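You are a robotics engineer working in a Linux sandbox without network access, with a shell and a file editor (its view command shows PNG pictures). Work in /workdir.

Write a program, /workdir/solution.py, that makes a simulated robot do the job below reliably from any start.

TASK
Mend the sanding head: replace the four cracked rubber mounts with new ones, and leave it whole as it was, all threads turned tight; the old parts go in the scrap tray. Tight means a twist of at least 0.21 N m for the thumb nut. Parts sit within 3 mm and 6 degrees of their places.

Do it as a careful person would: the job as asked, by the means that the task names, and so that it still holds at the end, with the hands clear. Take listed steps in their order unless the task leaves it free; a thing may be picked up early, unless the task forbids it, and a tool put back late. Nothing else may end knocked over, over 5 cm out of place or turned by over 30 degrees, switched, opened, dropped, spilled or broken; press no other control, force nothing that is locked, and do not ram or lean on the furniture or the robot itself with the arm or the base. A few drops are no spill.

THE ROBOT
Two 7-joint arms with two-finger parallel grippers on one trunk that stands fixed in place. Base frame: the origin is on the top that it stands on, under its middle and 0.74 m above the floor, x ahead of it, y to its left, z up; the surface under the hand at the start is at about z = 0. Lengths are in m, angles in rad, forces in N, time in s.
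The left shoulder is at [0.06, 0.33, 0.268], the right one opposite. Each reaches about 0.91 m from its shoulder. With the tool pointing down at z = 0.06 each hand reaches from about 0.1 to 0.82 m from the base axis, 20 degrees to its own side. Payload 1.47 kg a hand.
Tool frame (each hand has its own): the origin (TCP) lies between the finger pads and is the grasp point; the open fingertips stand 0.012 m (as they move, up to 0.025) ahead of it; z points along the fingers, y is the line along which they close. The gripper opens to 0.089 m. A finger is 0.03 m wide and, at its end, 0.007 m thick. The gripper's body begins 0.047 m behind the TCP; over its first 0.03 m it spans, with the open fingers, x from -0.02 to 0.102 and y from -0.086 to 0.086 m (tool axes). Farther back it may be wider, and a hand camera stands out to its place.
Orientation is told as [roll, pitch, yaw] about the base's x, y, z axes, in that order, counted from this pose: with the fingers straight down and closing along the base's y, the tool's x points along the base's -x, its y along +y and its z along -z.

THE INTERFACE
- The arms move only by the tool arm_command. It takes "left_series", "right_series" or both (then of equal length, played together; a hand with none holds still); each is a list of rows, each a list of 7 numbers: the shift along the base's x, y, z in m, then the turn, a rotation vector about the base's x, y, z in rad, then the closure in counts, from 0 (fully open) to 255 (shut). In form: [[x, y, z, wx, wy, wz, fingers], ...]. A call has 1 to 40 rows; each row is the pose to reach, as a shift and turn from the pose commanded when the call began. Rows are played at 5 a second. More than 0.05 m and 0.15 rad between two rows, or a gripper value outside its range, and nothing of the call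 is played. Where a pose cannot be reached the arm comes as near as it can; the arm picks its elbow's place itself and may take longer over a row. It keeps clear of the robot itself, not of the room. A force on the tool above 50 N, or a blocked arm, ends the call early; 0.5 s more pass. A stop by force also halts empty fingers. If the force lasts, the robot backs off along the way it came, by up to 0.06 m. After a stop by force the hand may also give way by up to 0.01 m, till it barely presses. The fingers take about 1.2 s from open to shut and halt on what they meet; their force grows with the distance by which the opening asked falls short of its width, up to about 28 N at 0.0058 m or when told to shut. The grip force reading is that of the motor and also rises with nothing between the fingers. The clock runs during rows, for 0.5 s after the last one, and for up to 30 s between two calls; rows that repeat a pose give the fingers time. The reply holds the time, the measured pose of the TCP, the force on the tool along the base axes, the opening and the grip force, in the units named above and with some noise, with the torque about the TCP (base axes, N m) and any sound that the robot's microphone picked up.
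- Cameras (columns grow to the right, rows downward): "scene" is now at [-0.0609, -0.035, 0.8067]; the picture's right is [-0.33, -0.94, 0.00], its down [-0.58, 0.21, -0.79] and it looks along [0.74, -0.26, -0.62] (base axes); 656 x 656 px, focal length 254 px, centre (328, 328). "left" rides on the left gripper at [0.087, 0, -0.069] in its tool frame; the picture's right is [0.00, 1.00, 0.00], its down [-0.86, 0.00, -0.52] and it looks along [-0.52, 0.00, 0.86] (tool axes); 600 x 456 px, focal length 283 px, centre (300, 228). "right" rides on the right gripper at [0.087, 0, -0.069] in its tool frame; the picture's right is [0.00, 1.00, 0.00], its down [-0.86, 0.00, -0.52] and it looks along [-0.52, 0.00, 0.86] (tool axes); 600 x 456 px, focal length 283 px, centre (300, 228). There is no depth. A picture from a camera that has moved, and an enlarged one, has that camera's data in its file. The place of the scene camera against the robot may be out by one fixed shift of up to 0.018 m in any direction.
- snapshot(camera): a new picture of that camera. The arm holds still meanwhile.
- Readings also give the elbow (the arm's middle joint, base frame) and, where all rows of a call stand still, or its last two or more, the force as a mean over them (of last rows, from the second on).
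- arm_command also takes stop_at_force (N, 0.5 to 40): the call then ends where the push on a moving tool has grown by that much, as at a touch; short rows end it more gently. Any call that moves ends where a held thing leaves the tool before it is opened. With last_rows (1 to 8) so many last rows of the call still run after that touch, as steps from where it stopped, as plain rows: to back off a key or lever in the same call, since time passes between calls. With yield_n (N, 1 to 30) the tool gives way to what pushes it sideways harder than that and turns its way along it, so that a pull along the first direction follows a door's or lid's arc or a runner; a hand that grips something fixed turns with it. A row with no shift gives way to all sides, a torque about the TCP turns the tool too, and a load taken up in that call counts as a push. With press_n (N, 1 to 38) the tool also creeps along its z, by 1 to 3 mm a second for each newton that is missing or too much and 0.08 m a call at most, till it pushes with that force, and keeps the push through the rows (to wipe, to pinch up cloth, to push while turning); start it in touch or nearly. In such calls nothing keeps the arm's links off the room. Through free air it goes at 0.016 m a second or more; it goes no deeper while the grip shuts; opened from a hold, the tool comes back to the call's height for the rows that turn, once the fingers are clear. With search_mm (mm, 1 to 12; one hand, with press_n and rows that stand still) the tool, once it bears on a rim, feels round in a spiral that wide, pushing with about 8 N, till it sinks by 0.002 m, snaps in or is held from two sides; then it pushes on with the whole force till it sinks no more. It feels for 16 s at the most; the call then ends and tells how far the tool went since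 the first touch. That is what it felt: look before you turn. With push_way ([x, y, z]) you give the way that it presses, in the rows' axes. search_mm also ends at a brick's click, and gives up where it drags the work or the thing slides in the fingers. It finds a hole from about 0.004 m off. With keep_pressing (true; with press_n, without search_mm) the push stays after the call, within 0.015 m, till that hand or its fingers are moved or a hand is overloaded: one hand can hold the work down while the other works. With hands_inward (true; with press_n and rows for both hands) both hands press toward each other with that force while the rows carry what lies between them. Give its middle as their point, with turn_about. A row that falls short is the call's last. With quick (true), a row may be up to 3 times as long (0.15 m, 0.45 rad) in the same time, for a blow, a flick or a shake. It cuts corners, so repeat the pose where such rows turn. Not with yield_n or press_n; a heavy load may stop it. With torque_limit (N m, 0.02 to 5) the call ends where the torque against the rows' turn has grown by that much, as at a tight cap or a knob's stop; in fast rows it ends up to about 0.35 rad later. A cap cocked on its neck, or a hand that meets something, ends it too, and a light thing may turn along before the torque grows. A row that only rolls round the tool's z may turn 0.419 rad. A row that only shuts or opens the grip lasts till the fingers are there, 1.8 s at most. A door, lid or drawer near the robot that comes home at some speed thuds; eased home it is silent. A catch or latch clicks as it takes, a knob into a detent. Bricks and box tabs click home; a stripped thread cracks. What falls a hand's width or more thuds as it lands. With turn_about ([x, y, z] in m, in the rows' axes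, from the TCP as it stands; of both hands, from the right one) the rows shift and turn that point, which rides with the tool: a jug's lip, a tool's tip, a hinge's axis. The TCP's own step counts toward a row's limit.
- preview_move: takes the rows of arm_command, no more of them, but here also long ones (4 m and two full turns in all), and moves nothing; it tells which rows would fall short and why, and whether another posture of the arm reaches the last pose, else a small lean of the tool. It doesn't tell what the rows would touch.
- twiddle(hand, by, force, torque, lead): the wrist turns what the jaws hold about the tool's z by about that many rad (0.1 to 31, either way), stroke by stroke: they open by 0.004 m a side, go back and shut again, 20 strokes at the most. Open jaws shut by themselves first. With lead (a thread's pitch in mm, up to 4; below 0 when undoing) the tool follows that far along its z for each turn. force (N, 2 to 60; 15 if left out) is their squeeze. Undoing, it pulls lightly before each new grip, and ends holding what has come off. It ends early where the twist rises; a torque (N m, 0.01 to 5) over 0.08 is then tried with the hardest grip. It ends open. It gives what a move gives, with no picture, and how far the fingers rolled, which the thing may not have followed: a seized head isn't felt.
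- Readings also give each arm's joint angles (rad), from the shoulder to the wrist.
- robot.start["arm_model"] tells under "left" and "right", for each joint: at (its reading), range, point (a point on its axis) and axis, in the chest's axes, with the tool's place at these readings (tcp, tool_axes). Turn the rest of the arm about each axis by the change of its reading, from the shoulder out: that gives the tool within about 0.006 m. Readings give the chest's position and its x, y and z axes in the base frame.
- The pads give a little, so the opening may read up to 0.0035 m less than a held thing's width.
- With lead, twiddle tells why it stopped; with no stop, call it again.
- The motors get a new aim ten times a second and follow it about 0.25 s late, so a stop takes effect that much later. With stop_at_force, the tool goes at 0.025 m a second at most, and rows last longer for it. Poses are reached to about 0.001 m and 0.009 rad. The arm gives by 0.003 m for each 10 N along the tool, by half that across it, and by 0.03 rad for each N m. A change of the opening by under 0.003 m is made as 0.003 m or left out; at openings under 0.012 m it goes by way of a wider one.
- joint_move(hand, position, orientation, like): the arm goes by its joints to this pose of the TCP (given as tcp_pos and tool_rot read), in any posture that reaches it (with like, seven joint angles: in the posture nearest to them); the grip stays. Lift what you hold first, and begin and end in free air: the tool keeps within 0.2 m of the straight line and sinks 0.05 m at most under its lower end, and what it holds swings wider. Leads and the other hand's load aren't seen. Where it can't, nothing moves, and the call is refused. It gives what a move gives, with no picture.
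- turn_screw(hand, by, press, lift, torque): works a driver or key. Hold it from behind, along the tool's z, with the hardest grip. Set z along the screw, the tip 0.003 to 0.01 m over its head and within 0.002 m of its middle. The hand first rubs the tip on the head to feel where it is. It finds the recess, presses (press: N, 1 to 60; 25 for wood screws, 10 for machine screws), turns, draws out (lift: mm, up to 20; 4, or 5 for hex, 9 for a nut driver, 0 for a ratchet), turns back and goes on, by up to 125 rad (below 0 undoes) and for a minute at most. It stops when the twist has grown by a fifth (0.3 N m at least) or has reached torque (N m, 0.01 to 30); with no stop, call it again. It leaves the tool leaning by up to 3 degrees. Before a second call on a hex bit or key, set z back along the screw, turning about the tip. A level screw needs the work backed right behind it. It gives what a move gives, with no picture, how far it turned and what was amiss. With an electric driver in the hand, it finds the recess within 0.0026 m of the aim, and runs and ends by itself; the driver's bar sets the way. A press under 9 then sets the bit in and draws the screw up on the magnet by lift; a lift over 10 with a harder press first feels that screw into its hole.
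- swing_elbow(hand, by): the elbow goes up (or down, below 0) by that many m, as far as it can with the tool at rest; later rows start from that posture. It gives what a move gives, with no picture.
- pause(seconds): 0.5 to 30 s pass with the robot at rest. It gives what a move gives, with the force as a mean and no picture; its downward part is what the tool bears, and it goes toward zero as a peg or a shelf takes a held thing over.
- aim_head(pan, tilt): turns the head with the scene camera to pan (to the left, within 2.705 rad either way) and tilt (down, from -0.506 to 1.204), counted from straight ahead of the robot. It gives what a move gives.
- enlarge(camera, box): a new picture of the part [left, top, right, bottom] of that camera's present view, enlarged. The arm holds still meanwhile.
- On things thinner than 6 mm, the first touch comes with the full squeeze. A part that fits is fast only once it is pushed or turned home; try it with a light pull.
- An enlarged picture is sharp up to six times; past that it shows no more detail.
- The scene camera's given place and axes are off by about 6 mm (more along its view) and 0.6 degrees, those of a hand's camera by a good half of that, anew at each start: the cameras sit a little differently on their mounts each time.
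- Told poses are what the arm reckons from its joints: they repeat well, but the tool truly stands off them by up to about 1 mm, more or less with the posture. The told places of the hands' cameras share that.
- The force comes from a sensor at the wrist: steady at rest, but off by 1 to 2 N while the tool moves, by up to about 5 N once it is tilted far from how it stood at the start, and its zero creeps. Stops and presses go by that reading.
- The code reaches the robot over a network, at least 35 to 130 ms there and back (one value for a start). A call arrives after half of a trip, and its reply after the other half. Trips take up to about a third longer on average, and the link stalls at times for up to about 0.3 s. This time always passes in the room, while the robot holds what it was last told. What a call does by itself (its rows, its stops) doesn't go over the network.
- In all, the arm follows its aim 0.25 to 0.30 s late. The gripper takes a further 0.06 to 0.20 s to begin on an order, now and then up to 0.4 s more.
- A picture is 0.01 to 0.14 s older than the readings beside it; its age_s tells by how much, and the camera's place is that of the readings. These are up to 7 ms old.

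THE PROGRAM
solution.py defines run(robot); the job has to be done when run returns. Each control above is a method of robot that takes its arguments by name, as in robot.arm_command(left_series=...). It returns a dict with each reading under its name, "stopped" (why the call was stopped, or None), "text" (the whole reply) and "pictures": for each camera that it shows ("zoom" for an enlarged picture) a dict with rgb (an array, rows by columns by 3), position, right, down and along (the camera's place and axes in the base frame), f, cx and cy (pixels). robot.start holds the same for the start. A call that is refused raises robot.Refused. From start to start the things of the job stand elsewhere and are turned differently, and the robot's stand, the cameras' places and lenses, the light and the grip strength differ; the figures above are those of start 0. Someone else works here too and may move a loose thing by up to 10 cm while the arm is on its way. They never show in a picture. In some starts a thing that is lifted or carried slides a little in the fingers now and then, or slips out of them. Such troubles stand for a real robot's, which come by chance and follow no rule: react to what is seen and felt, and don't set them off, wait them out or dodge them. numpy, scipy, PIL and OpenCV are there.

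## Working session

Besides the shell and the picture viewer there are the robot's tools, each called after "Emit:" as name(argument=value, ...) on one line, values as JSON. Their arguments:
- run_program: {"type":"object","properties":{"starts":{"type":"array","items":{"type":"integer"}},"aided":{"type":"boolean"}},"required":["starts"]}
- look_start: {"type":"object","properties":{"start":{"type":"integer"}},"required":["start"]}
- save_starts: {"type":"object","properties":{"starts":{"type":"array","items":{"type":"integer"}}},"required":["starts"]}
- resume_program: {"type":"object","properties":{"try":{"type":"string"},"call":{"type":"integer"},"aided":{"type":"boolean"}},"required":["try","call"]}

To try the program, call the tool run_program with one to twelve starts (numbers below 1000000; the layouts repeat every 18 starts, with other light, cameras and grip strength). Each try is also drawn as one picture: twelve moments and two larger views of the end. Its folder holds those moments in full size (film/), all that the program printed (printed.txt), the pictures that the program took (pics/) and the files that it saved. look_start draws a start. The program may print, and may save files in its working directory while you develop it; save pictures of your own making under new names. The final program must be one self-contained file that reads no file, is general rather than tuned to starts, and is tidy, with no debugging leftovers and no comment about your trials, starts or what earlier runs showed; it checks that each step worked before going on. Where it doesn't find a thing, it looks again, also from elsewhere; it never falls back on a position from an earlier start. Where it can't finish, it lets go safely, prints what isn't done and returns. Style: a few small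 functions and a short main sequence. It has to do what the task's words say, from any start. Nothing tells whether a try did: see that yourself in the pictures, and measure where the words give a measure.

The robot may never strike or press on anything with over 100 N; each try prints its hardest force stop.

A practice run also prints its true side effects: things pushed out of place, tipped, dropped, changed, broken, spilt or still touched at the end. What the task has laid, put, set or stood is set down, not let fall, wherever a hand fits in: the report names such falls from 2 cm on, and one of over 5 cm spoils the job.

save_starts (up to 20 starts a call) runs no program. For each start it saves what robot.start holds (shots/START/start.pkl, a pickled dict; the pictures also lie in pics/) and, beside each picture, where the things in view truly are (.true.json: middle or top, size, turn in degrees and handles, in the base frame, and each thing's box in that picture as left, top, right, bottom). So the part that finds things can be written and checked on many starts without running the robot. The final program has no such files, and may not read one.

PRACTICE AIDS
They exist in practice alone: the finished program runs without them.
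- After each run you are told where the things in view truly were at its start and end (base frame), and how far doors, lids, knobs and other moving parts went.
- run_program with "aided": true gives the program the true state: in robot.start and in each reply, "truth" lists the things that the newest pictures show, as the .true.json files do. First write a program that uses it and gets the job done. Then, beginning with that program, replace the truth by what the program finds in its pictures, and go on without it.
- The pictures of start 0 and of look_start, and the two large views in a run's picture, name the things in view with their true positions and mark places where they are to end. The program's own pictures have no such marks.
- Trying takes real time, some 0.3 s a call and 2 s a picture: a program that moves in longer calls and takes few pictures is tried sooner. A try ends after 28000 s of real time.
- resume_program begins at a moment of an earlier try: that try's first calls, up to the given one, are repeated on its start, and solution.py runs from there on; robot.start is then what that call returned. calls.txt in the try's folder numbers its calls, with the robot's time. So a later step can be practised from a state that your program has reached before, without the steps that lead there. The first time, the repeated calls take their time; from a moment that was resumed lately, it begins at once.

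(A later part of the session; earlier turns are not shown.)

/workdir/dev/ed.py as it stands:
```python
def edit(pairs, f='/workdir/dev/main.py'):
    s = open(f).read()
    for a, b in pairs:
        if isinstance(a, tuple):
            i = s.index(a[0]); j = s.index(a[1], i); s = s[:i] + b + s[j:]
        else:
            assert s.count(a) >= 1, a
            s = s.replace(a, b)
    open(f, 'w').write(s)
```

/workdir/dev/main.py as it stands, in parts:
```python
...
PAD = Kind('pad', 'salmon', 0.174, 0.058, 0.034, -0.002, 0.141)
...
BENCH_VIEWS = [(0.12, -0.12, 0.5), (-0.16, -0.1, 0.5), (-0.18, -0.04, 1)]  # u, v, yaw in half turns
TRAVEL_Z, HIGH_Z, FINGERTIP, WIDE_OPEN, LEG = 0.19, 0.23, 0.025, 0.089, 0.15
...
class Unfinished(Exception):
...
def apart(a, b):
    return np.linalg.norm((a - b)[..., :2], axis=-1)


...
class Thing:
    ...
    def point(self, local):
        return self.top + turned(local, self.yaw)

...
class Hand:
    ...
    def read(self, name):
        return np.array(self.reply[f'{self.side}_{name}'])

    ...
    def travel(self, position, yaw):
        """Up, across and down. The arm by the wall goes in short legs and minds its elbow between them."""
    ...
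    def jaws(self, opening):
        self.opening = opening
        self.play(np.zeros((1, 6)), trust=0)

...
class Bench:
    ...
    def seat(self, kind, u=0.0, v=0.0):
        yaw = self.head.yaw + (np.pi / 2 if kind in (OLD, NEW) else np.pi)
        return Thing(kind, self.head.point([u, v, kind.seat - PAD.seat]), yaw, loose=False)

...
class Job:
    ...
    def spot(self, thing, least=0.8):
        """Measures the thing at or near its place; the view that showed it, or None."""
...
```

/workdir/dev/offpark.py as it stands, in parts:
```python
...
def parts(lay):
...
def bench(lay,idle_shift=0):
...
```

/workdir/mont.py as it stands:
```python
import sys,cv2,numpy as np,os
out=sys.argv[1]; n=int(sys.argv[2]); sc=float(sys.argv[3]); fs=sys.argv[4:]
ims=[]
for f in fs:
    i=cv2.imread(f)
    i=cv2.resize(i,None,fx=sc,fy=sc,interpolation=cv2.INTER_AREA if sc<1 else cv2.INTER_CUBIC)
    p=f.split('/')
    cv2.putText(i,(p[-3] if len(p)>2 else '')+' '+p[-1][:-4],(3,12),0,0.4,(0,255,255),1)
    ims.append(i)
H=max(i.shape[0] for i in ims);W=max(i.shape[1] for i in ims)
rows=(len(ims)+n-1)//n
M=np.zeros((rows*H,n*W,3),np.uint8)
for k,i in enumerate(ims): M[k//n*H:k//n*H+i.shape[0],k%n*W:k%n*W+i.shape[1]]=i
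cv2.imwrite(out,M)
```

```bash
cd /workdir; sed -n 470,930p solution.py
```

```text
        return grid[index[..., 0], index[..., 1]]

    def seat(self, kind, u=0.0, v=0.0):
        yaw = self.head.yaw + (np.pi / 2 if kind in (OLD, NEW) else np.pi)
        return Thing(kind, self.head.point([u, v, kind.seat - PAD.seat]), yaw, loose=False)

    def add(self, thing):
        self.things.append(thing)
        return thing

    def obstacles(self, but=None):
        """Points on the tops of all that the hand must keep off; clutter of unknown shape counts as tall."""
        fixed = [lattice(0.086, 0.038, 0.01) + CARRIER_TOP * UP, lattice(0.07, 0.055, 0.01) + 0.008 * UP,
                 lattice(0.012, 0.03, 0.01) + [0, 0.065, 0.07], lattice(0.014, 0.014, 0.007) + 0.1 * UP,
                 SPINDLE_TOP * UP]
        clouds = [self.head.point(points - PAD.seat * UP) for points in fixed]
        clouds += [self.idle_hand + lattice(0.05, 0.05, 0.01), self.cells[::2, ::2][self.clutter[::2, ::2]] + 0.27 * UP]
        for thing in set(self.things) - {but}:
            kind = thing.kind
            top = rim(thing)[0] if kind is TRAY else lattice(kind.length / 2, kind.width / 2, 0.008)
            clouds.append(thing.point(top))
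            if thing.loose and kind in (PAD, PLATE):  # room for the fingers that will fetch it
                clouds.append(thing.point(lattice(0.012, kind.width / 2 + 0.016, 0.008)))
        return np.vstack([cloud.reshape(-1, 3) for cloud in clouds])

    def parking_place(self, hand, kind, but=None, for_tipping=False):
        """A bare spot near the head with room for the hand. The plate goes to the far end, which leaves more room."""
        free = ~np.any([thing.covers(self.cells) for thing in self.things if thing.loose and thing is not but], 0)
        margin = self.STEP * np.max([cv2.distanceTransform((bare & free).astype('u1'), cv2.DIST_L2, 3)
                                     for bare in (self.green, self.grey)], 0)
        reach = apart(self.cells, hand.shoulder)
        from_idle_hand = apart(np.linspace(self.head.top, self.cells, 12), self.idle_hand).min(0)
        roomy = (margin > kind.width / 2 + 0.012) & (reach > 0.24) & (reach < 0.66) & (from_idle_hand > 0.17)
        cloud, footprint = self.obstacles(but), lattice(kind.length / 2, kind.width / 2, 0.01)
        boxes = hand_boxes(kind) + [(-kind.length / 2, kind.length / 2, kind.width / 2, -0.1)]
        boxes += slanted_hand_boxes(kind) if for_tipping else []

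        def yaws(spot):
            if for_tipping:  # the hand leans across the arm, and never back toward the wall
                across = np.pi * np.array([0.35, 0.5, 0.65])
                return hand.bearing(spot) + (across if hand.by_wall else np.r_[across, -across])
            return self.head.yaw + np.pi * np.array([1, 0.5, 1.5, 0.85, 1.15])

        def merit(place):
            edge = self.at(margin, place.point(footprint)).min()
            return -1 if edge < 0.008 else (
                ease(hand, cloud, place.top + kind.grip * UP, place.yaw, boxes)
                + 0.2 * min(edge, 0.04) + 0.05 * min(self.at(self.inland, place.top), 0.12)
                - 0.04 * apart(place.top, self.head.top) - 0.004 * abs(hand.wrist_turn(place.top, place.yaw))
                - 0.01 * (kind.colour == STEEL and self.at(self.grey, place.top))
                + 0.07 * (kind is PLATE) * apart(place.top, hand.shoulder))
        best = max((Thing(kind, spot + kind.height * UP, yaw) for spot in self.cells[::3, ::3][roomy[::3, ::3]]
                    for yaw in yaws(spot)), key=merit, default=None)
        if best is None or merit(best) < -0.03:
            raise Unfinished(f'there is no room to put the {kind.name} down')
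        return best


# ---------------------------------------------------------------- first look

def guess_head(robot):
    """Where the pad, or failing that the middle of the bench, shows in the first pictures."""
    views = [View(picture, gains, camera_frame(picture)) for picture in robot.start['pictures'].values()
             if (gains := white_balance(picture)) is not None]
    floor = lattice(0.8, 0.8, 0.01)
    green = [floor[(view.shows('green', floor) > 0.9) & (apart(floor, 0) < 0.75)] for view in views]
    if not sum(map(len, green)):
        raise Unfinished('the bench is not in view')
    middle = Thing(PAD, np.median(np.vstack(green), 0) + PAD.seat * UP)
    pad, score = match(views, middle, 0.3)
    return pad if score > 0.2 else middle


def find_head(hand, guess):
    """Finds the pad from above, then measures it from three sides, which also tells how the camera truly sits."""
    bearing = hand.bearing(guess.top)
    hand.level(0.305)
    hand.go(guess.top * FLAT + 0.305 * UP)
    for shift in ((0, 0, 0), (0.1, 0, 0), (0, 0.1, 0), (0, -0.1, 0)):
        hand.travel(guess.top * FLAT + 0.3 * UP + turned(shift, bearing), bearing + np.pi)
        hand.gains = None
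        views = [hand.look()]
        head, score = match(views, guess, 0.25)
        if score > 0.5:
            break
    else:
        raise Unfinished('the sanding head was not found')
    head.yaw = bearing + wrapped(head.yaw - bearing, np.pi)
    for u, turn in ((0, 1.5), (0, 1), (-0.04, 0.5), (0.05, 0.5)):
        hand.travel(head.point([u, 0, 0.065]), head.yaw + turn * np.pi)
        views.append(hand.look())
    if fit(views[1:], head, (0.012, 0.005, 0.002), hand.fix) < 0.5:
        raise Unfinished('the sanding head could not be measured')
    return head, views


def stand_aside(hand, head):
    """Takes the idle hand out of the way if it hangs over the open side of the workplace."""
    u, v, z = head.local(hand.position)
    if v < 0:
        hand.go(head.point([u - 0.05, min(v, -0.45), z]))
    return hand.position


# ---------------------------------------------------------------- the job

class Job:
    def __init__(self, robot):
        guess = guess_head(robot)
        self.hand, self.idle = (Hand(robot, side) for side in ('left', 'right')[::1 if guess.top[1] > 0 else -1])
        self.guess, self.bench, self.spare_mounts = guess, None, []

    def survey(self):
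        head, views = find_head(self.hand, self.guess)
        idle_hand = stand_aside(self.idle, head)
        views += [self.look_over(head, *pose) for pose in BENCH_VIEWS]
        bench = self.bench = Bench(head, views, idle_hand)
        self.hand.gains *= bench.tint(views)
        self.tray, self.block = (bench.add(match(views, Thing(kind, head.top * FLAT + 0.016 * UP), 0.4)[0])
                                 for kind in (TRAY, BLOCK))
        self.tray.top[2] = TRAY.height
        bench.clutter = bench.opened(bench.clutter & ~self.tray.covers(bench.cells, 0.03)
                                     & ~self.block.covers(bench.cells, 0.03))
        self.parts = {kind: bench.add(bench.seat(kind)) for kind in (PAD, NUT, WASHER, PLATE)}
        self.old_mounts = [bench.add(bench.seat(OLD, *hole)) for hole in MOUNT_HOLES]
        self.locate(self.tray)
        self.find_spares()

    def look_over(self, head, u, v, turn):
        self.hand.travel(head.point([u, v, 0.13]), head.yaw + turn * np.pi)
        return self.hand.look()

    def look_down(self, thing):
        """Brings the camera straight over the thing, with a long thing lying across the picture."""
        def station(yaw):
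            return thing.top * FLAT + turned([0.08 - 0.4 * thing.kind.width, 0, 0], yaw) + height * UP
        hand, cloud, height = self.hand, self.bench.obstacles(), max(TRAVEL_Z, thing.top[2] + 0.08)
        yaws = thing.yaw + np.pi * (np.arange(0, 2, 0.25) if thing.round else np.array([0.5, 1.5]))
        yaw = max(yaws, key=lambda yaw: ease(hand, cloud, station(yaw), yaw, hand_boxes(thing.kind))
                  - 0.002 * abs(wrapped(yaw - hand.angles[2])))
        reach = station(yaw) * FLAT - hand.shoulder
        hand.travel(hand.shoulder + reach * max(1, 0.27 / apart(reach, 0)) + height * UP, yaw)
        return hand.look(thing.top, 0.02 + 0.6 * thing.kind.length)

    def spot(self, thing, least=0.8):
        """Measures the thing at or near its place; the view that showed it, or None."""
        for _ in range(3):
            view = self.look_down(thing)
            found, score, share = measure(view, thing)
            if score < 0.4:
                return None
            settled = apart(found.top, thing.top) < 0.012 and abs(found.yaw - thing.yaw) < 0.3
            thing.move_to(found)
            if settled:
                return view if share > 0.4 or score > least else None
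        return None

    def locate(self, thing):
        return self.spot(thing) or self.search(thing, thing)

    def within_reach(self, points):
        bench = self.bench
        clear = cv2.dilate(bench.clutter.astype('u1'), np.ones((7, 7))) == 0
        return bench.at(bench.ground & clear, points) & (apart(points, self.hand.shoulder) < 0.72)

    def search(self, outline, thing):
        """Looks over the whole workplace, and on the head, for the outline of a thing that fell or was moved."""
        bench, kind, finds = self.bench, outline.kind, []
        twins = [other for other in bench.things if other is not thing and other.kind.colour == kind.colour]
        self.hand.level(HIGH_Z)
        self.hand.jaws(WIDE_OPEN)
        for pose in BENCH_VIEWS + [(0.0, -0.05, 1.5), (0.1, -0.05, 1)]:
            view = self.look_over(bench.head, *pose)
            for other in twins + self.hand.open_fingers():
                view.hide(other)
            for z, reach in [(kind.height, 0.55)] + [(kind.seat, 0.09)] * bool(kind.seat):
                middle = Thing(kind, bench.head.top * FLAT + z * UP, outline.yaw)
                finds.append(match([view], middle, reach, self.within_reach))
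        for found, score in sorted(finds, key=lambda find: -find[1])[:4]:
            outline.move_to(found)
            with suppress(Unfinished):
                if score > 0.3 and (view := self.spot(outline, 0.4)) and self.within_reach(outline.top):
                    return view
        raise Unfinished(f'the {kind.name} was not found')

    def sound(self, point, yaw):
        """The height of what lies at the point, felt with the shut fingers."""
        hand, over = self.hand, point * FLAT + max(TRAVEL_Z, point[2] + FINGERTIP + 0.02) * UP
        hand.level(max(hand.position[2], over[2]))
        hand.jaws(0)
        hand.travel(over, yaw)
        hand.feel(point * FLAT + FINGERTIP * UP)
        return hand.position[2] - FINGERTIP

    def find_spares(self):
        view = self.locate(self.block)
        self.bench.things = [thing for thing in self.bench.things if thing not in self.spare_mounts]
        self.spare_mounts = []
        for _ in MOUNT_HOLES:
            mount, score = match([view], Thing(NEW, self.block.top + (NEW.height - STUD) * UP, self.block.yaw), 0.1,
                                 self.block.covers)
            if score > 0.35:
                view.hide(mount)
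                self.spare_mounts.append(self.bench.add(mount))

    def next_spare(self, mount):
        """Lets the mount be one of those on the block. False if one is missing there."""
        self.find_spares()
        if len(self.spare_mounts) + sum(thing.kind is NEW and not thing.loose for thing in self.bench.things) < 4:
            return False
        self.bench.things.remove(self.spare_mounts[-1])
        mount.move_to(self.spare_mounts.pop())
        return True

    def grip_yaw(self, thing, top, outline=None):
        cloud, boxes = self.bench.obstacles(but=thing), hand_boxes(thing.kind, askew=bool(outline))
        turns = np.radians(np.arange(-180, 180, 15) if (outline or thing).round else [0, 180])
        return thing.yaw + max(turns, key=lambda turn: ease(self.hand, cloud, top + thing.kind.grip * UP,
                                                            thing.yaw + turn, boxes) - 0.002 * abs(turn))

    def pick(self, thing):
        hand, kind = self.hand, thing.kind
        if thing.loose and not self.spot(thing):
            raise Lost(f'the {kind.name} is not where it was left')
        yaw = self.grip_yaw(thing, thing.top) if thing.loose else thing.yaw
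        grip = thing.top + kind.grip * UP
        hand.travel(grip * FLAT + TRAVEL_Z * UP, yaw)
        hand.jaws(opening_for(kind))
        hand.go(thing.top + (FINGERTIP + 0.01) * UP, yaw, step=0.01, stop_at_force=10)
        if hand.feel(grip, 6):
            if hand.position[2] > grip[2] + 0.003:
                raise Lost(f'the {kind.name} is not where it was seen')
            hand.level(hand.position[2] + 0.001)
        if kind is NUT and not thing.loose:
            self.undo_nut(grip)
        hand.grasp(thing)
        if thing.loose and kind in (PAD, PLATE):
            self.check_grip(thing)
        hand.level(hand.position[2] + 0.012, step=0.004)
        thing.loose = True
        if kind in (PLATE, WASHER) and thing.top[2] > CARRIER_TOP:  # these would jam on the spindle if hurried
            hand.level(SPINDLE_TOP + kind.height + kind.grip + 0.004, step=0.004)
        hand.level(TRAVEL_Z)

    def check_grip(self, thing):
        """A long thing that was moved at the last moment may be held off its middle."""
        view = self.hand.look()
        found, score = match([view], thing, 0.08)
        fit([view], found, (0.006, 0.002))
        if score < 0.4 or abs(found.local(self.hand.position)[0]) > 0.006:
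            raise Lost(f'the {thing.kind.name} is not held by its middle')

    def undo_nut(self, grip):
        """Turns the nut back until it follows a light pull."""
        hand = self.hand
        for _ in range(6):
            if 'come off' in hand.twiddle(-25):
                return
            height = min(hand.position[2], grip[2] + THREAD_LENGTH)
            hand.level(height)
            hand.jaws(0)
            if not hand.feel(hand.position + 0.005 * UP):
                return
            hand.level(height)
            hand.jaws(opening_for(NUT))
        raise Unfinished('the nut does not come off')

    def release(self, thing, place):
        hand = self.hand
        thing.move_to(place)
        hand.let_go(max(opening_for(place.kind), hand.read('width') + 0.01))
        hand.level(hand.position[2] + 0.03, step=0.015)

    def set_down(self, place):
        rest = place.top + place.kind.grip * UP
        self.hand.travel(rest + 0.04 * UP, place.yaw)
        if not self.hand.feel(rest - 0.02 * UP) or self.hand.position[2] > rest[2] + 0.02:
            raise Unfinished(f'the place for the {place.kind.name} is not clear')
        self.release(self.hand.held, place)

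    def scrap(self, spot):
        mount = self.hand.held
        self.locate(self.tray)
        top = self.tray.point([*spot, TRAY_FLOOR + mount.kind.height - TRAY.height])
        self.set_down(Thing(mount.kind, top, self.grip_yaw(mount, top)))
        if not self.spot(mount):  # it may have rolled over in the tray
            mount.move_to(self.aligned(OUTLINES[OLD], mount))

    def insert(self, seat):
        """Lowers the held part onto its seat, feeling round for the holes where it comes to rest too high."""
        hand, kind = self.hand, seat.kind
        home = seat.top + kind.grip * UP
        entry = {NEW: STUD, PLATE: 0.028, WASHER: 0.018, NUT: 0.012, PAD: 0.02}[kind]
        rests_at = home[2] + (THREAD_LENGTH + 0.001 if kind is NUT else 0)
        hand.travel(home + (entry + 0.01) * UP, seat.yaw)
        hand.feel(home - 0.004 * UP)
        if kind is PAD:
            hand.press(25)
        for width in (4, 4, 8):
            if hand.position[2] < rests_at + 0.0015:
                break
            hand.press(25 if kind is PAD else 8, search_mm=width)
        thing = hand.held
        if kind is NUT:
            self.tighten_nut(home)
        self.release(thing, seat)
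        if not self.sits_home(seat):
            thing.loose = True
            raise Lost(f'the {kind.name} does not sit in its place')

    def tighten_nut(self, home):
        """Works in single strokes, since a wrist at the end of its range drives the elbow aside."""
        self.hand.held = None
        for _ in range(24):
            if 'torque asked for' in self.hand.twiddle(3, torque=NUT_TWIST):
                return
            self.hand.go(home + 0.002 * UP, step=0.003, stop_at_force=6)
        raise Unfinished('the nut does not come tight')

    def sits_home(self, seat):
        """Touches the top of a fitted part, beside the spindle, to tell its height."""
        touch = seat.point([0, 0, STUD] if seat.kind is NEW else [0.021, 0, 0])
        return abs(self.sound(touch, seat.yaw) - touch[2]) < 0.0025

    def recover(self, thing):
        """Finds a part whose place is not known and lays it right. An old mount is just taken as it lies."""
        kind = thing.kind
        if kind is NEW and self.next_spare(thing) and self.spot(thing):
            return
        outline = Thing(OUTLINES.get(kind, kind), thing.top, thing.yaw)
        self.search(outline, thing)
        thing.move_to(outline)
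        height = self.sound(thing.point([0.04 * (not thing.round), 0, 0]), self.grip_yaw(thing, thing.top))
        if not 0.003 < height < thing.top[2] + kind.length + 0.02:
            raise Lost(f'the {kind.name} cannot be touched from above')
        thing.top[2] = outline.top[2] = height - STUD * (kind in (OLD, NEW))
        if not self.spot(thing):
            self.grab(thing, outline)
            if kind is not OLD:
                self.lay_flat(self.bench.parking_place(self.hand, kind, thing))
            if kind in TIPPING and not self.spot(thing):
                self.tip_over(thing, *TIPPING[kind])

    def grab(self, thing, outline):
        """Takes a part that lies askew."""
        hand = self.hand
        thing.move_to(outline)
        hand.travel(thing.top * FLAT + HIGH_Z * UP, self.grip_yaw(thing, thing.top, outline))
        hand.jaws(opening_for(thing.kind, askew=True))
        if hand.feel(thing.top * FLAT + max(thing.top[2] + thing.kind.grip - 0.01, FINGERTIP + 0.001) * UP, 6):
            hand.level(hand.position[2] + 0.001)
        hand.grasp(thing, askew=True)
        if not hand.level(HIGH_Z, step=0.005, stop_at_force=15):
            raise Lost(f'the {thing.kind.name} is caught')

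    def lay_flat(self, place):
        """Presses the held part down on a bare place, aslant if it may have stood on its edge."""
        hand = self.hand
        hand.travel(place.top * FLAT + HIGH_Z * UP, place.yaw)
        if hand.read('width') < 0.7 * place.kind.width:
            hand.tilt = np.copysign(0.6, np.sin(place.yaw - hand.bearing(place.top))), 0
        elif place.kind in (NUT, WASHER):
            hand.tilt = 0, 0.6
        hand.level(HIGH_Z)
        hand.feel(place.top * FLAT, 10)
        self.release(hand.held, place)

    def aligned(self, shape, place):
        """The shape, measured afresh where it was just put down."""
        outline = Thing(shape, place.top * FLAT + shape.height * UP, place.yaw)
        if not self.spot(outline, 0.4):
            raise Lost(f'the {shape.name} is not where it was left')
        return outline

    def tip_over(self, thing, shape, turns):
        """Takes the part to a place with room for a slanted hand, and tips it back there by quarter turns."""
        hand, place = self.hand, self.bench.parking_place(self.hand, shape, thing, for_tipping=True)
        self.grab(thing, self.aligned(shape, thing))
        self.lay_flat(place)
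        thing.move_to(self.aligned(shape, place))
        over = thing.top * FLAT + HIGH_Z * UP
        for heights, (ahead, up), slant in turns:
            hand.travel(over + turned([ahead, 0, 0], thing.yaw), thing.yaw)
            hand.jaws(opening_for(thing.kind))
            self.reach_aslant(hand.position, slant, heights[0] + up, 6)
            hand.grasp(thing)
            hand.level(HIGH_Z, step=0.02)
            self.reach_aslant(over - turned([up, 0, 0], thing.yaw), slant - np.pi / 2, heights[1] + ahead - 0.015, 3)
            hand.let_go(opening_for(thing.kind) + 0.005)
            hand.level(HIGH_Z, step=0.02)
        thing.top[2] = thing.kind.height

    def reach_aslant(self, over, slant, z, force):
        self.hand.tilt = 0, slant
        if not (self.hand.go(over) and self.hand.level(z + 0.045)):
            raise Unfinished('the hand cannot be tilted here')
        self.hand.feel(over * FLAT + z * UP, force)

    def transfer(self, thing, deliver, *where):
        for _ in range(6):
            try:
                if thing.lost:
                    self.recover(thing)
                    thing.lost = False
                if not self.hand.held:
                    self.pick(thing)
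                return deliver(*where)
            except Lost as loss:
                trouble, thing.lost = loss, thing.loose or thing.kind is OLD
                self.hand.let_go(opening_for(thing.kind))
        raise Unfinished(trouble)

    def take_apart(self):
        places = {kind: self.bench.add(self.bench.parking_place(self.hand, kind)) for kind in (PLATE, PAD, WASHER, NUT)}
        for kind, part in self.parts.items():
            self.bench.things.remove(places[kind])
            self.transfer(part, self.set_down, places[kind])

    def scrap_old_mounts(self):
        for mount, spot in zip(self.old_mounts, SCRAP_SPOTS):
            self.transfer(mount, self.scrap, spot)

    def fit_new_mounts(self):
        for hole in MOUNT_HOLES:
            mount = self.bench.add(Thing(NEW, self.block.top))
            mount.lost = not self.next_spare(mount)
            self.transfer(mount, self.insert, self.bench.seat(NEW, *hole))

    def put_together(self):
        for kind in (PLATE, WASHER, NUT, PAD):
            self.transfer(self.parts[kind], self.insert, self.bench.seat(kind))

    def stand_clear(self):
        hand = self.hand
        with suppress(Unfinished):
            if hand.held:
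                place = self.bench.parking_place(hand, hand.held.kind, hand.held)
                hand.travel(place.top * FLAT + HIGH_Z * UP, place.yaw)
        with suppress(Lost):
            if hand.held:
                hand.feel(hand.position * FLAT)
                hand.let_go(opening_for(hand.held.kind))
        hand.level(max(hand.position[2], HIGH_Z))


def run(robot):
    job, steps = None, [Job.survey, Job.take_apart, Job.scrap_old_mounts, Job.fit_new_mounts, Job.put_together]
    try:
        job = Job(robot)
        while steps:
            steps[0](job)
            steps.pop(0)
    except (Unfinished, robot.Refused) as trouble:
        print(f'Stopped: {trouble}. Not done:', ', '.join(step.__name__.replace('_', ' ') for step in steps))
    if job:
        job.stand_clear()
```

```bash
cd /workdir; for s in 1008 1009 1010 1011 1012 1013 1014 1015 1016 1017 1018 1025; do echo -n "$s: calls $(wc -l < runs/042_start$s/calls.txt) pics $(ls runs/042_start$s/pics/*.png | wc -l) ; "; ls runs/042_start$s | tr '\n' ' '; echo; done; ls runs/042_start1010/pics/*.png | xargs -n1 basename | tr '\n' ' '; echo; ls runs/042_start1009/pics/*.png | xargs -n1 basename | tr '\n' ' '; echo;  ls runs/042_start1011/pics/*.png | xargs -n1 basename | tr '\n' ' '; ls runs/042_start1010/film
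```

```text
1008: calls 433 pics 37 ; calls.txt film film.png pics printed.txt solution.py 
1009: calls 583 pics 44 ; calls.txt film film.png pics printed.txt solution.py 
1010: calls 498 pics 36 ; calls.txt film film.png pics printed.txt solution.py 
1011: calls 593 pics 46 ; calls.txt film film.png pics printed.txt solution.py 
1012: calls 429 pics 37 ; calls.txt film film.png pics printed.txt solution.py 
1013: calls 428 pics 36 ; calls.txt film film.png pics printed.txt solution.py 
1014: calls 521 pics 36 ; calls.txt film film.png pics printed.txt solution.py 
1015: calls 518 pics 37 ; calls.txt film film.png pics printed.txt solution.py 
1016: calls 426 pics 36 ; calls.txt film film.png pics printed.txt solution.py 
1017: calls 519 pics 36 ; calls.txt film film.png pics printed.txt solution.py 
1018: calls 518 pics 37 ; calls.txt film film.png pics printed.txt solution.py 
1025: calls 434 pics 36 ; calls.txt film film.png pics printed.txt solution.py 
000_left.png 000_right.png 000_scene.png 010_left.png 016_left.png 020_left.png 023_left.png 028_left.png 033_left.png 039_left.png 043_left.png 051_zoom.png 056_zoom.png 062_zoom.png 182_zoom.png 195_zoom.png 206_zoom.png 218_zoom.png 229_zoom.png 240_zoom.png 253_zoom.png 264_zoom.png 270_zoom.png 274_zoom.png 301_zoom.png 304_zoom.png 329_zoom.png 332_zoom.png 357_zoom.png 360_zoom.png 390_zoom.png 398_left.png 419_zoom.png 443_zoom.png 516_zoom.png 524_left.png 
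000_left.png 000_right.png 000_scene.png 010_left.png 016_left.png 020_left.png 023_left.png 028_left.png 034_left.png 040_left.png 045_left.png 052_zoom.png 058_zoom.png 183_zoom.png 198_zoom.png 211_zoom.png 222_zoom.png 232_zoom.png 246_zoom.png 260_zoom.png 271_zoom.png 277_zoom.png 281_zoom.png 311_zoom.png 314_zoom.png 343_zoom.png 351_zoom.png 382_zoom.png 385_zoom.png 416_zoom.png 424_left.png 443_zoom.png 468_zoom.png 542_zoom.png 550_left.png 560_left.png 566_left.png 569_left.png 574_left.png 577_left.png 586_zoom.png 599_zoom.png 603_zoom.png 612_left.png 
000_left.png 000_right.png 000_scene.png 010_left.png 016_left.png 020_left.png 024_left.png 028_left.png 034_left.png 040_left.png 045_left.png 056_zoom.png 061_zoom.png 065_zoom.png 075_zoom.png 197_zoom.png 209_zoom.png 222_zoom.png 234_zoom.png 246_zoom.png 258_zoom.png 270_zoom.png 281_zoom.png 288_zoom.png 292_zoom.png 323_zoom.png 327_zoom.png 357_zoom.png 361_zoom.png 393_zoom.png 397_zoom.png 424_zoom.png 432_left.png 438_left.png 443_left.png 446_left.png 451_left.png 454_left.png 460_zoom.png 472_zoom.png 483_zoom.png 497_left.png 520_zoom.png 544_zoom.png 616_zoom.png 624_left.png 00_0s.png
01_25s.png
02_48s.png
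03_77s.png
04_103s.png
05_273s.png
06_365s.png
07_452s.png
08_557s.png
09_724s.png
10_898s.png
11_1103s.png
```

```bash
cd /workdir; p=runs/042_start1009/pics; python3 mont.py /tmp/m1.png 4 0.6 $p/542_zoom.png $p/550_left.png $p/560_left.png $p/566_left.png $p/569_left.png $p/574_left.png $p/577_left.png $p/586_zoom.png $p/599_zoom.png $p/603_zoom.png $p/612_left.png; p=runs/042_start1011/pics;  python3 mont.py /tmp/m2.png 4 0.6 $p/424_zoom.png $p/432_left.png $p/438_left.png $p/443_left.png $p/446_left.png $p/451_left.png $p/454_left.png $p/460_zoom.png $p/472_zoom.png $p/483_zoom.png $p/497_left.png $p/520_zoom.png
```

```text
(no output)
```

View /tmp/m1.png

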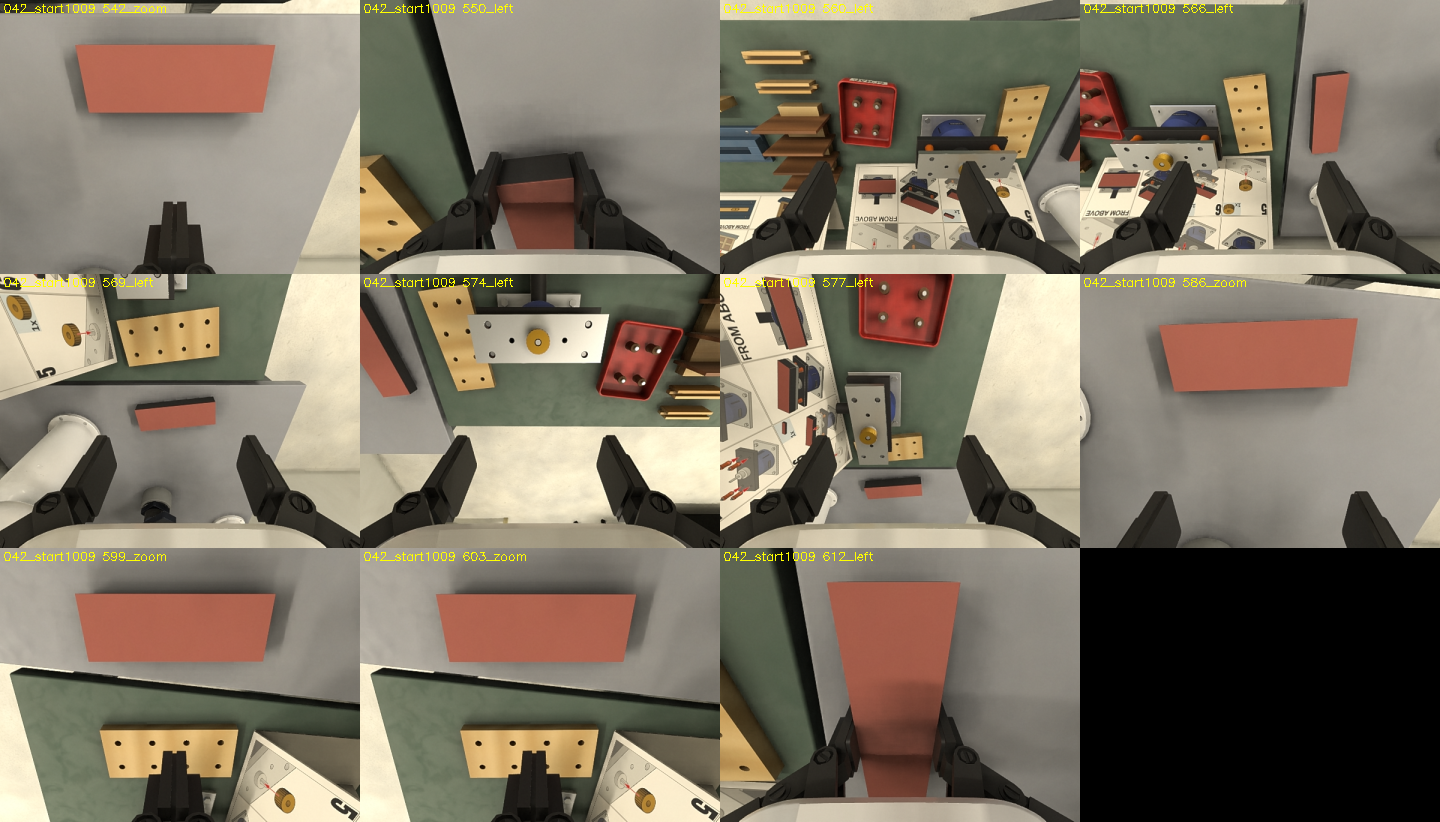

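View /tmp/m2.png

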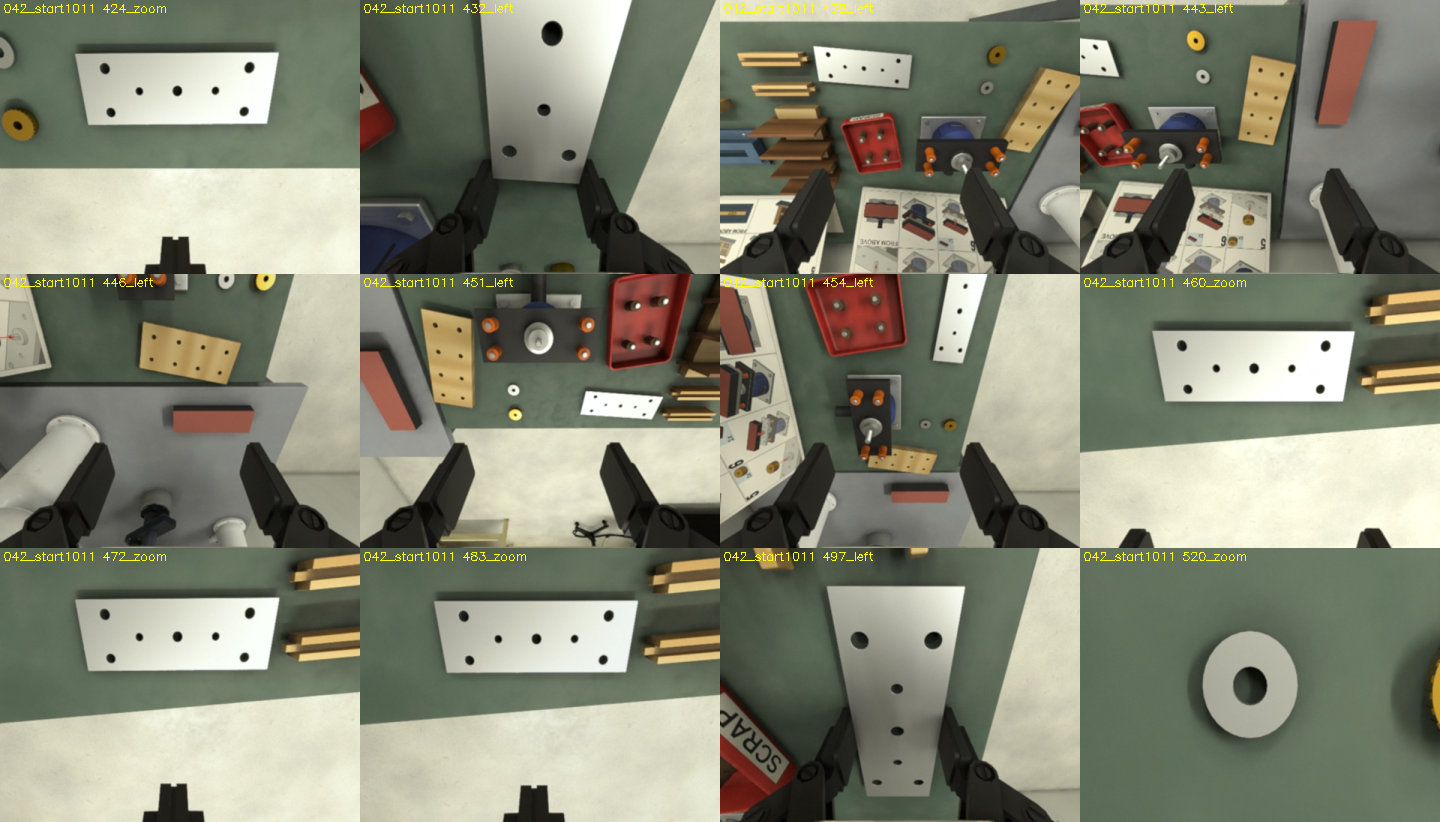

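```bash
cd /workdir; cp dev/main.py dev/main_v7.py; python3 - <<'E'
s=open('dev/main.py').read()
old='''    def stand_clear(self):
'''
new='''    def check_and_withdraw(self):
        pad, seat, (u, v, turn) = self.parts[PAD], self.bench.seat(PAD), BENCH_VIEWS[0]
        if not self.spot(pad) or apart(pad.top, seat.top) > 0.003 or abs(pad.yaw - seat.yaw) > np.radians(6):
            raise Unfinished('the pad does not sit as it did')
        self.hand.travel(self.bench.head.point([u, v, 0.13]), self.bench.head.yaw + turn * np.pi)
        self.hand.jaws(WIDE_OPEN)

    def stand_clear(self):
'''
assert s.count(old)==1
s=s.replace(old,new)
old='''    job, steps = None, [Job.survey, Job.take_apart, Job.scrap_old_mounts, Job.fit_new_mounts, Job.put_together]
'''
new='''    job = None
    steps = [Job.survey, Job.take_apart, Job.scrap_old_mounts, Job.fit_new_mounts, Job.put_together,
             Job.check_and_withdraw]
'''
assert s.count(old)==1
s=s.replace(old,new)
open('dev/main.py','w').write(s)
E
cp dev/main.py solution.py; python3 -c "import solution"; awk 'length>120' solution.py; diff dev/main_v7.py solution.py
```

```text
901a902,908
>     def check_and_withdraw(self):
>         pad, seat, (u, v, turn) = self.parts[PAD], self.bench.seat(PAD), BENCH_VIEWS[0]
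>         if not self.spot(pad) or apart(pad.top, seat.top) > 0.003 or abs(pad.yaw - seat.yaw) > np.radians(6):
>             raise Unfinished('the pad does not sit as it did')
>         self.hand.travel(self.bench.head.point([u, v, 0.13]), self.bench.head.yaw + turn * np.pi)
>         self.hand.jaws(WIDE_OPEN)
> 
916c923,925
<     job, steps = None, [Job.survey, Job.take_apart, Job.scrap_old_mounts, Job.fit_new_mounts, Job.put_together]
---
>     job = None
>     steps = [Job.survey, Job.take_apart, Job.scrap_old_mounts, Job.fit_new_mounts, Job.put_together,
>              Job.check_and_withdraw]
```

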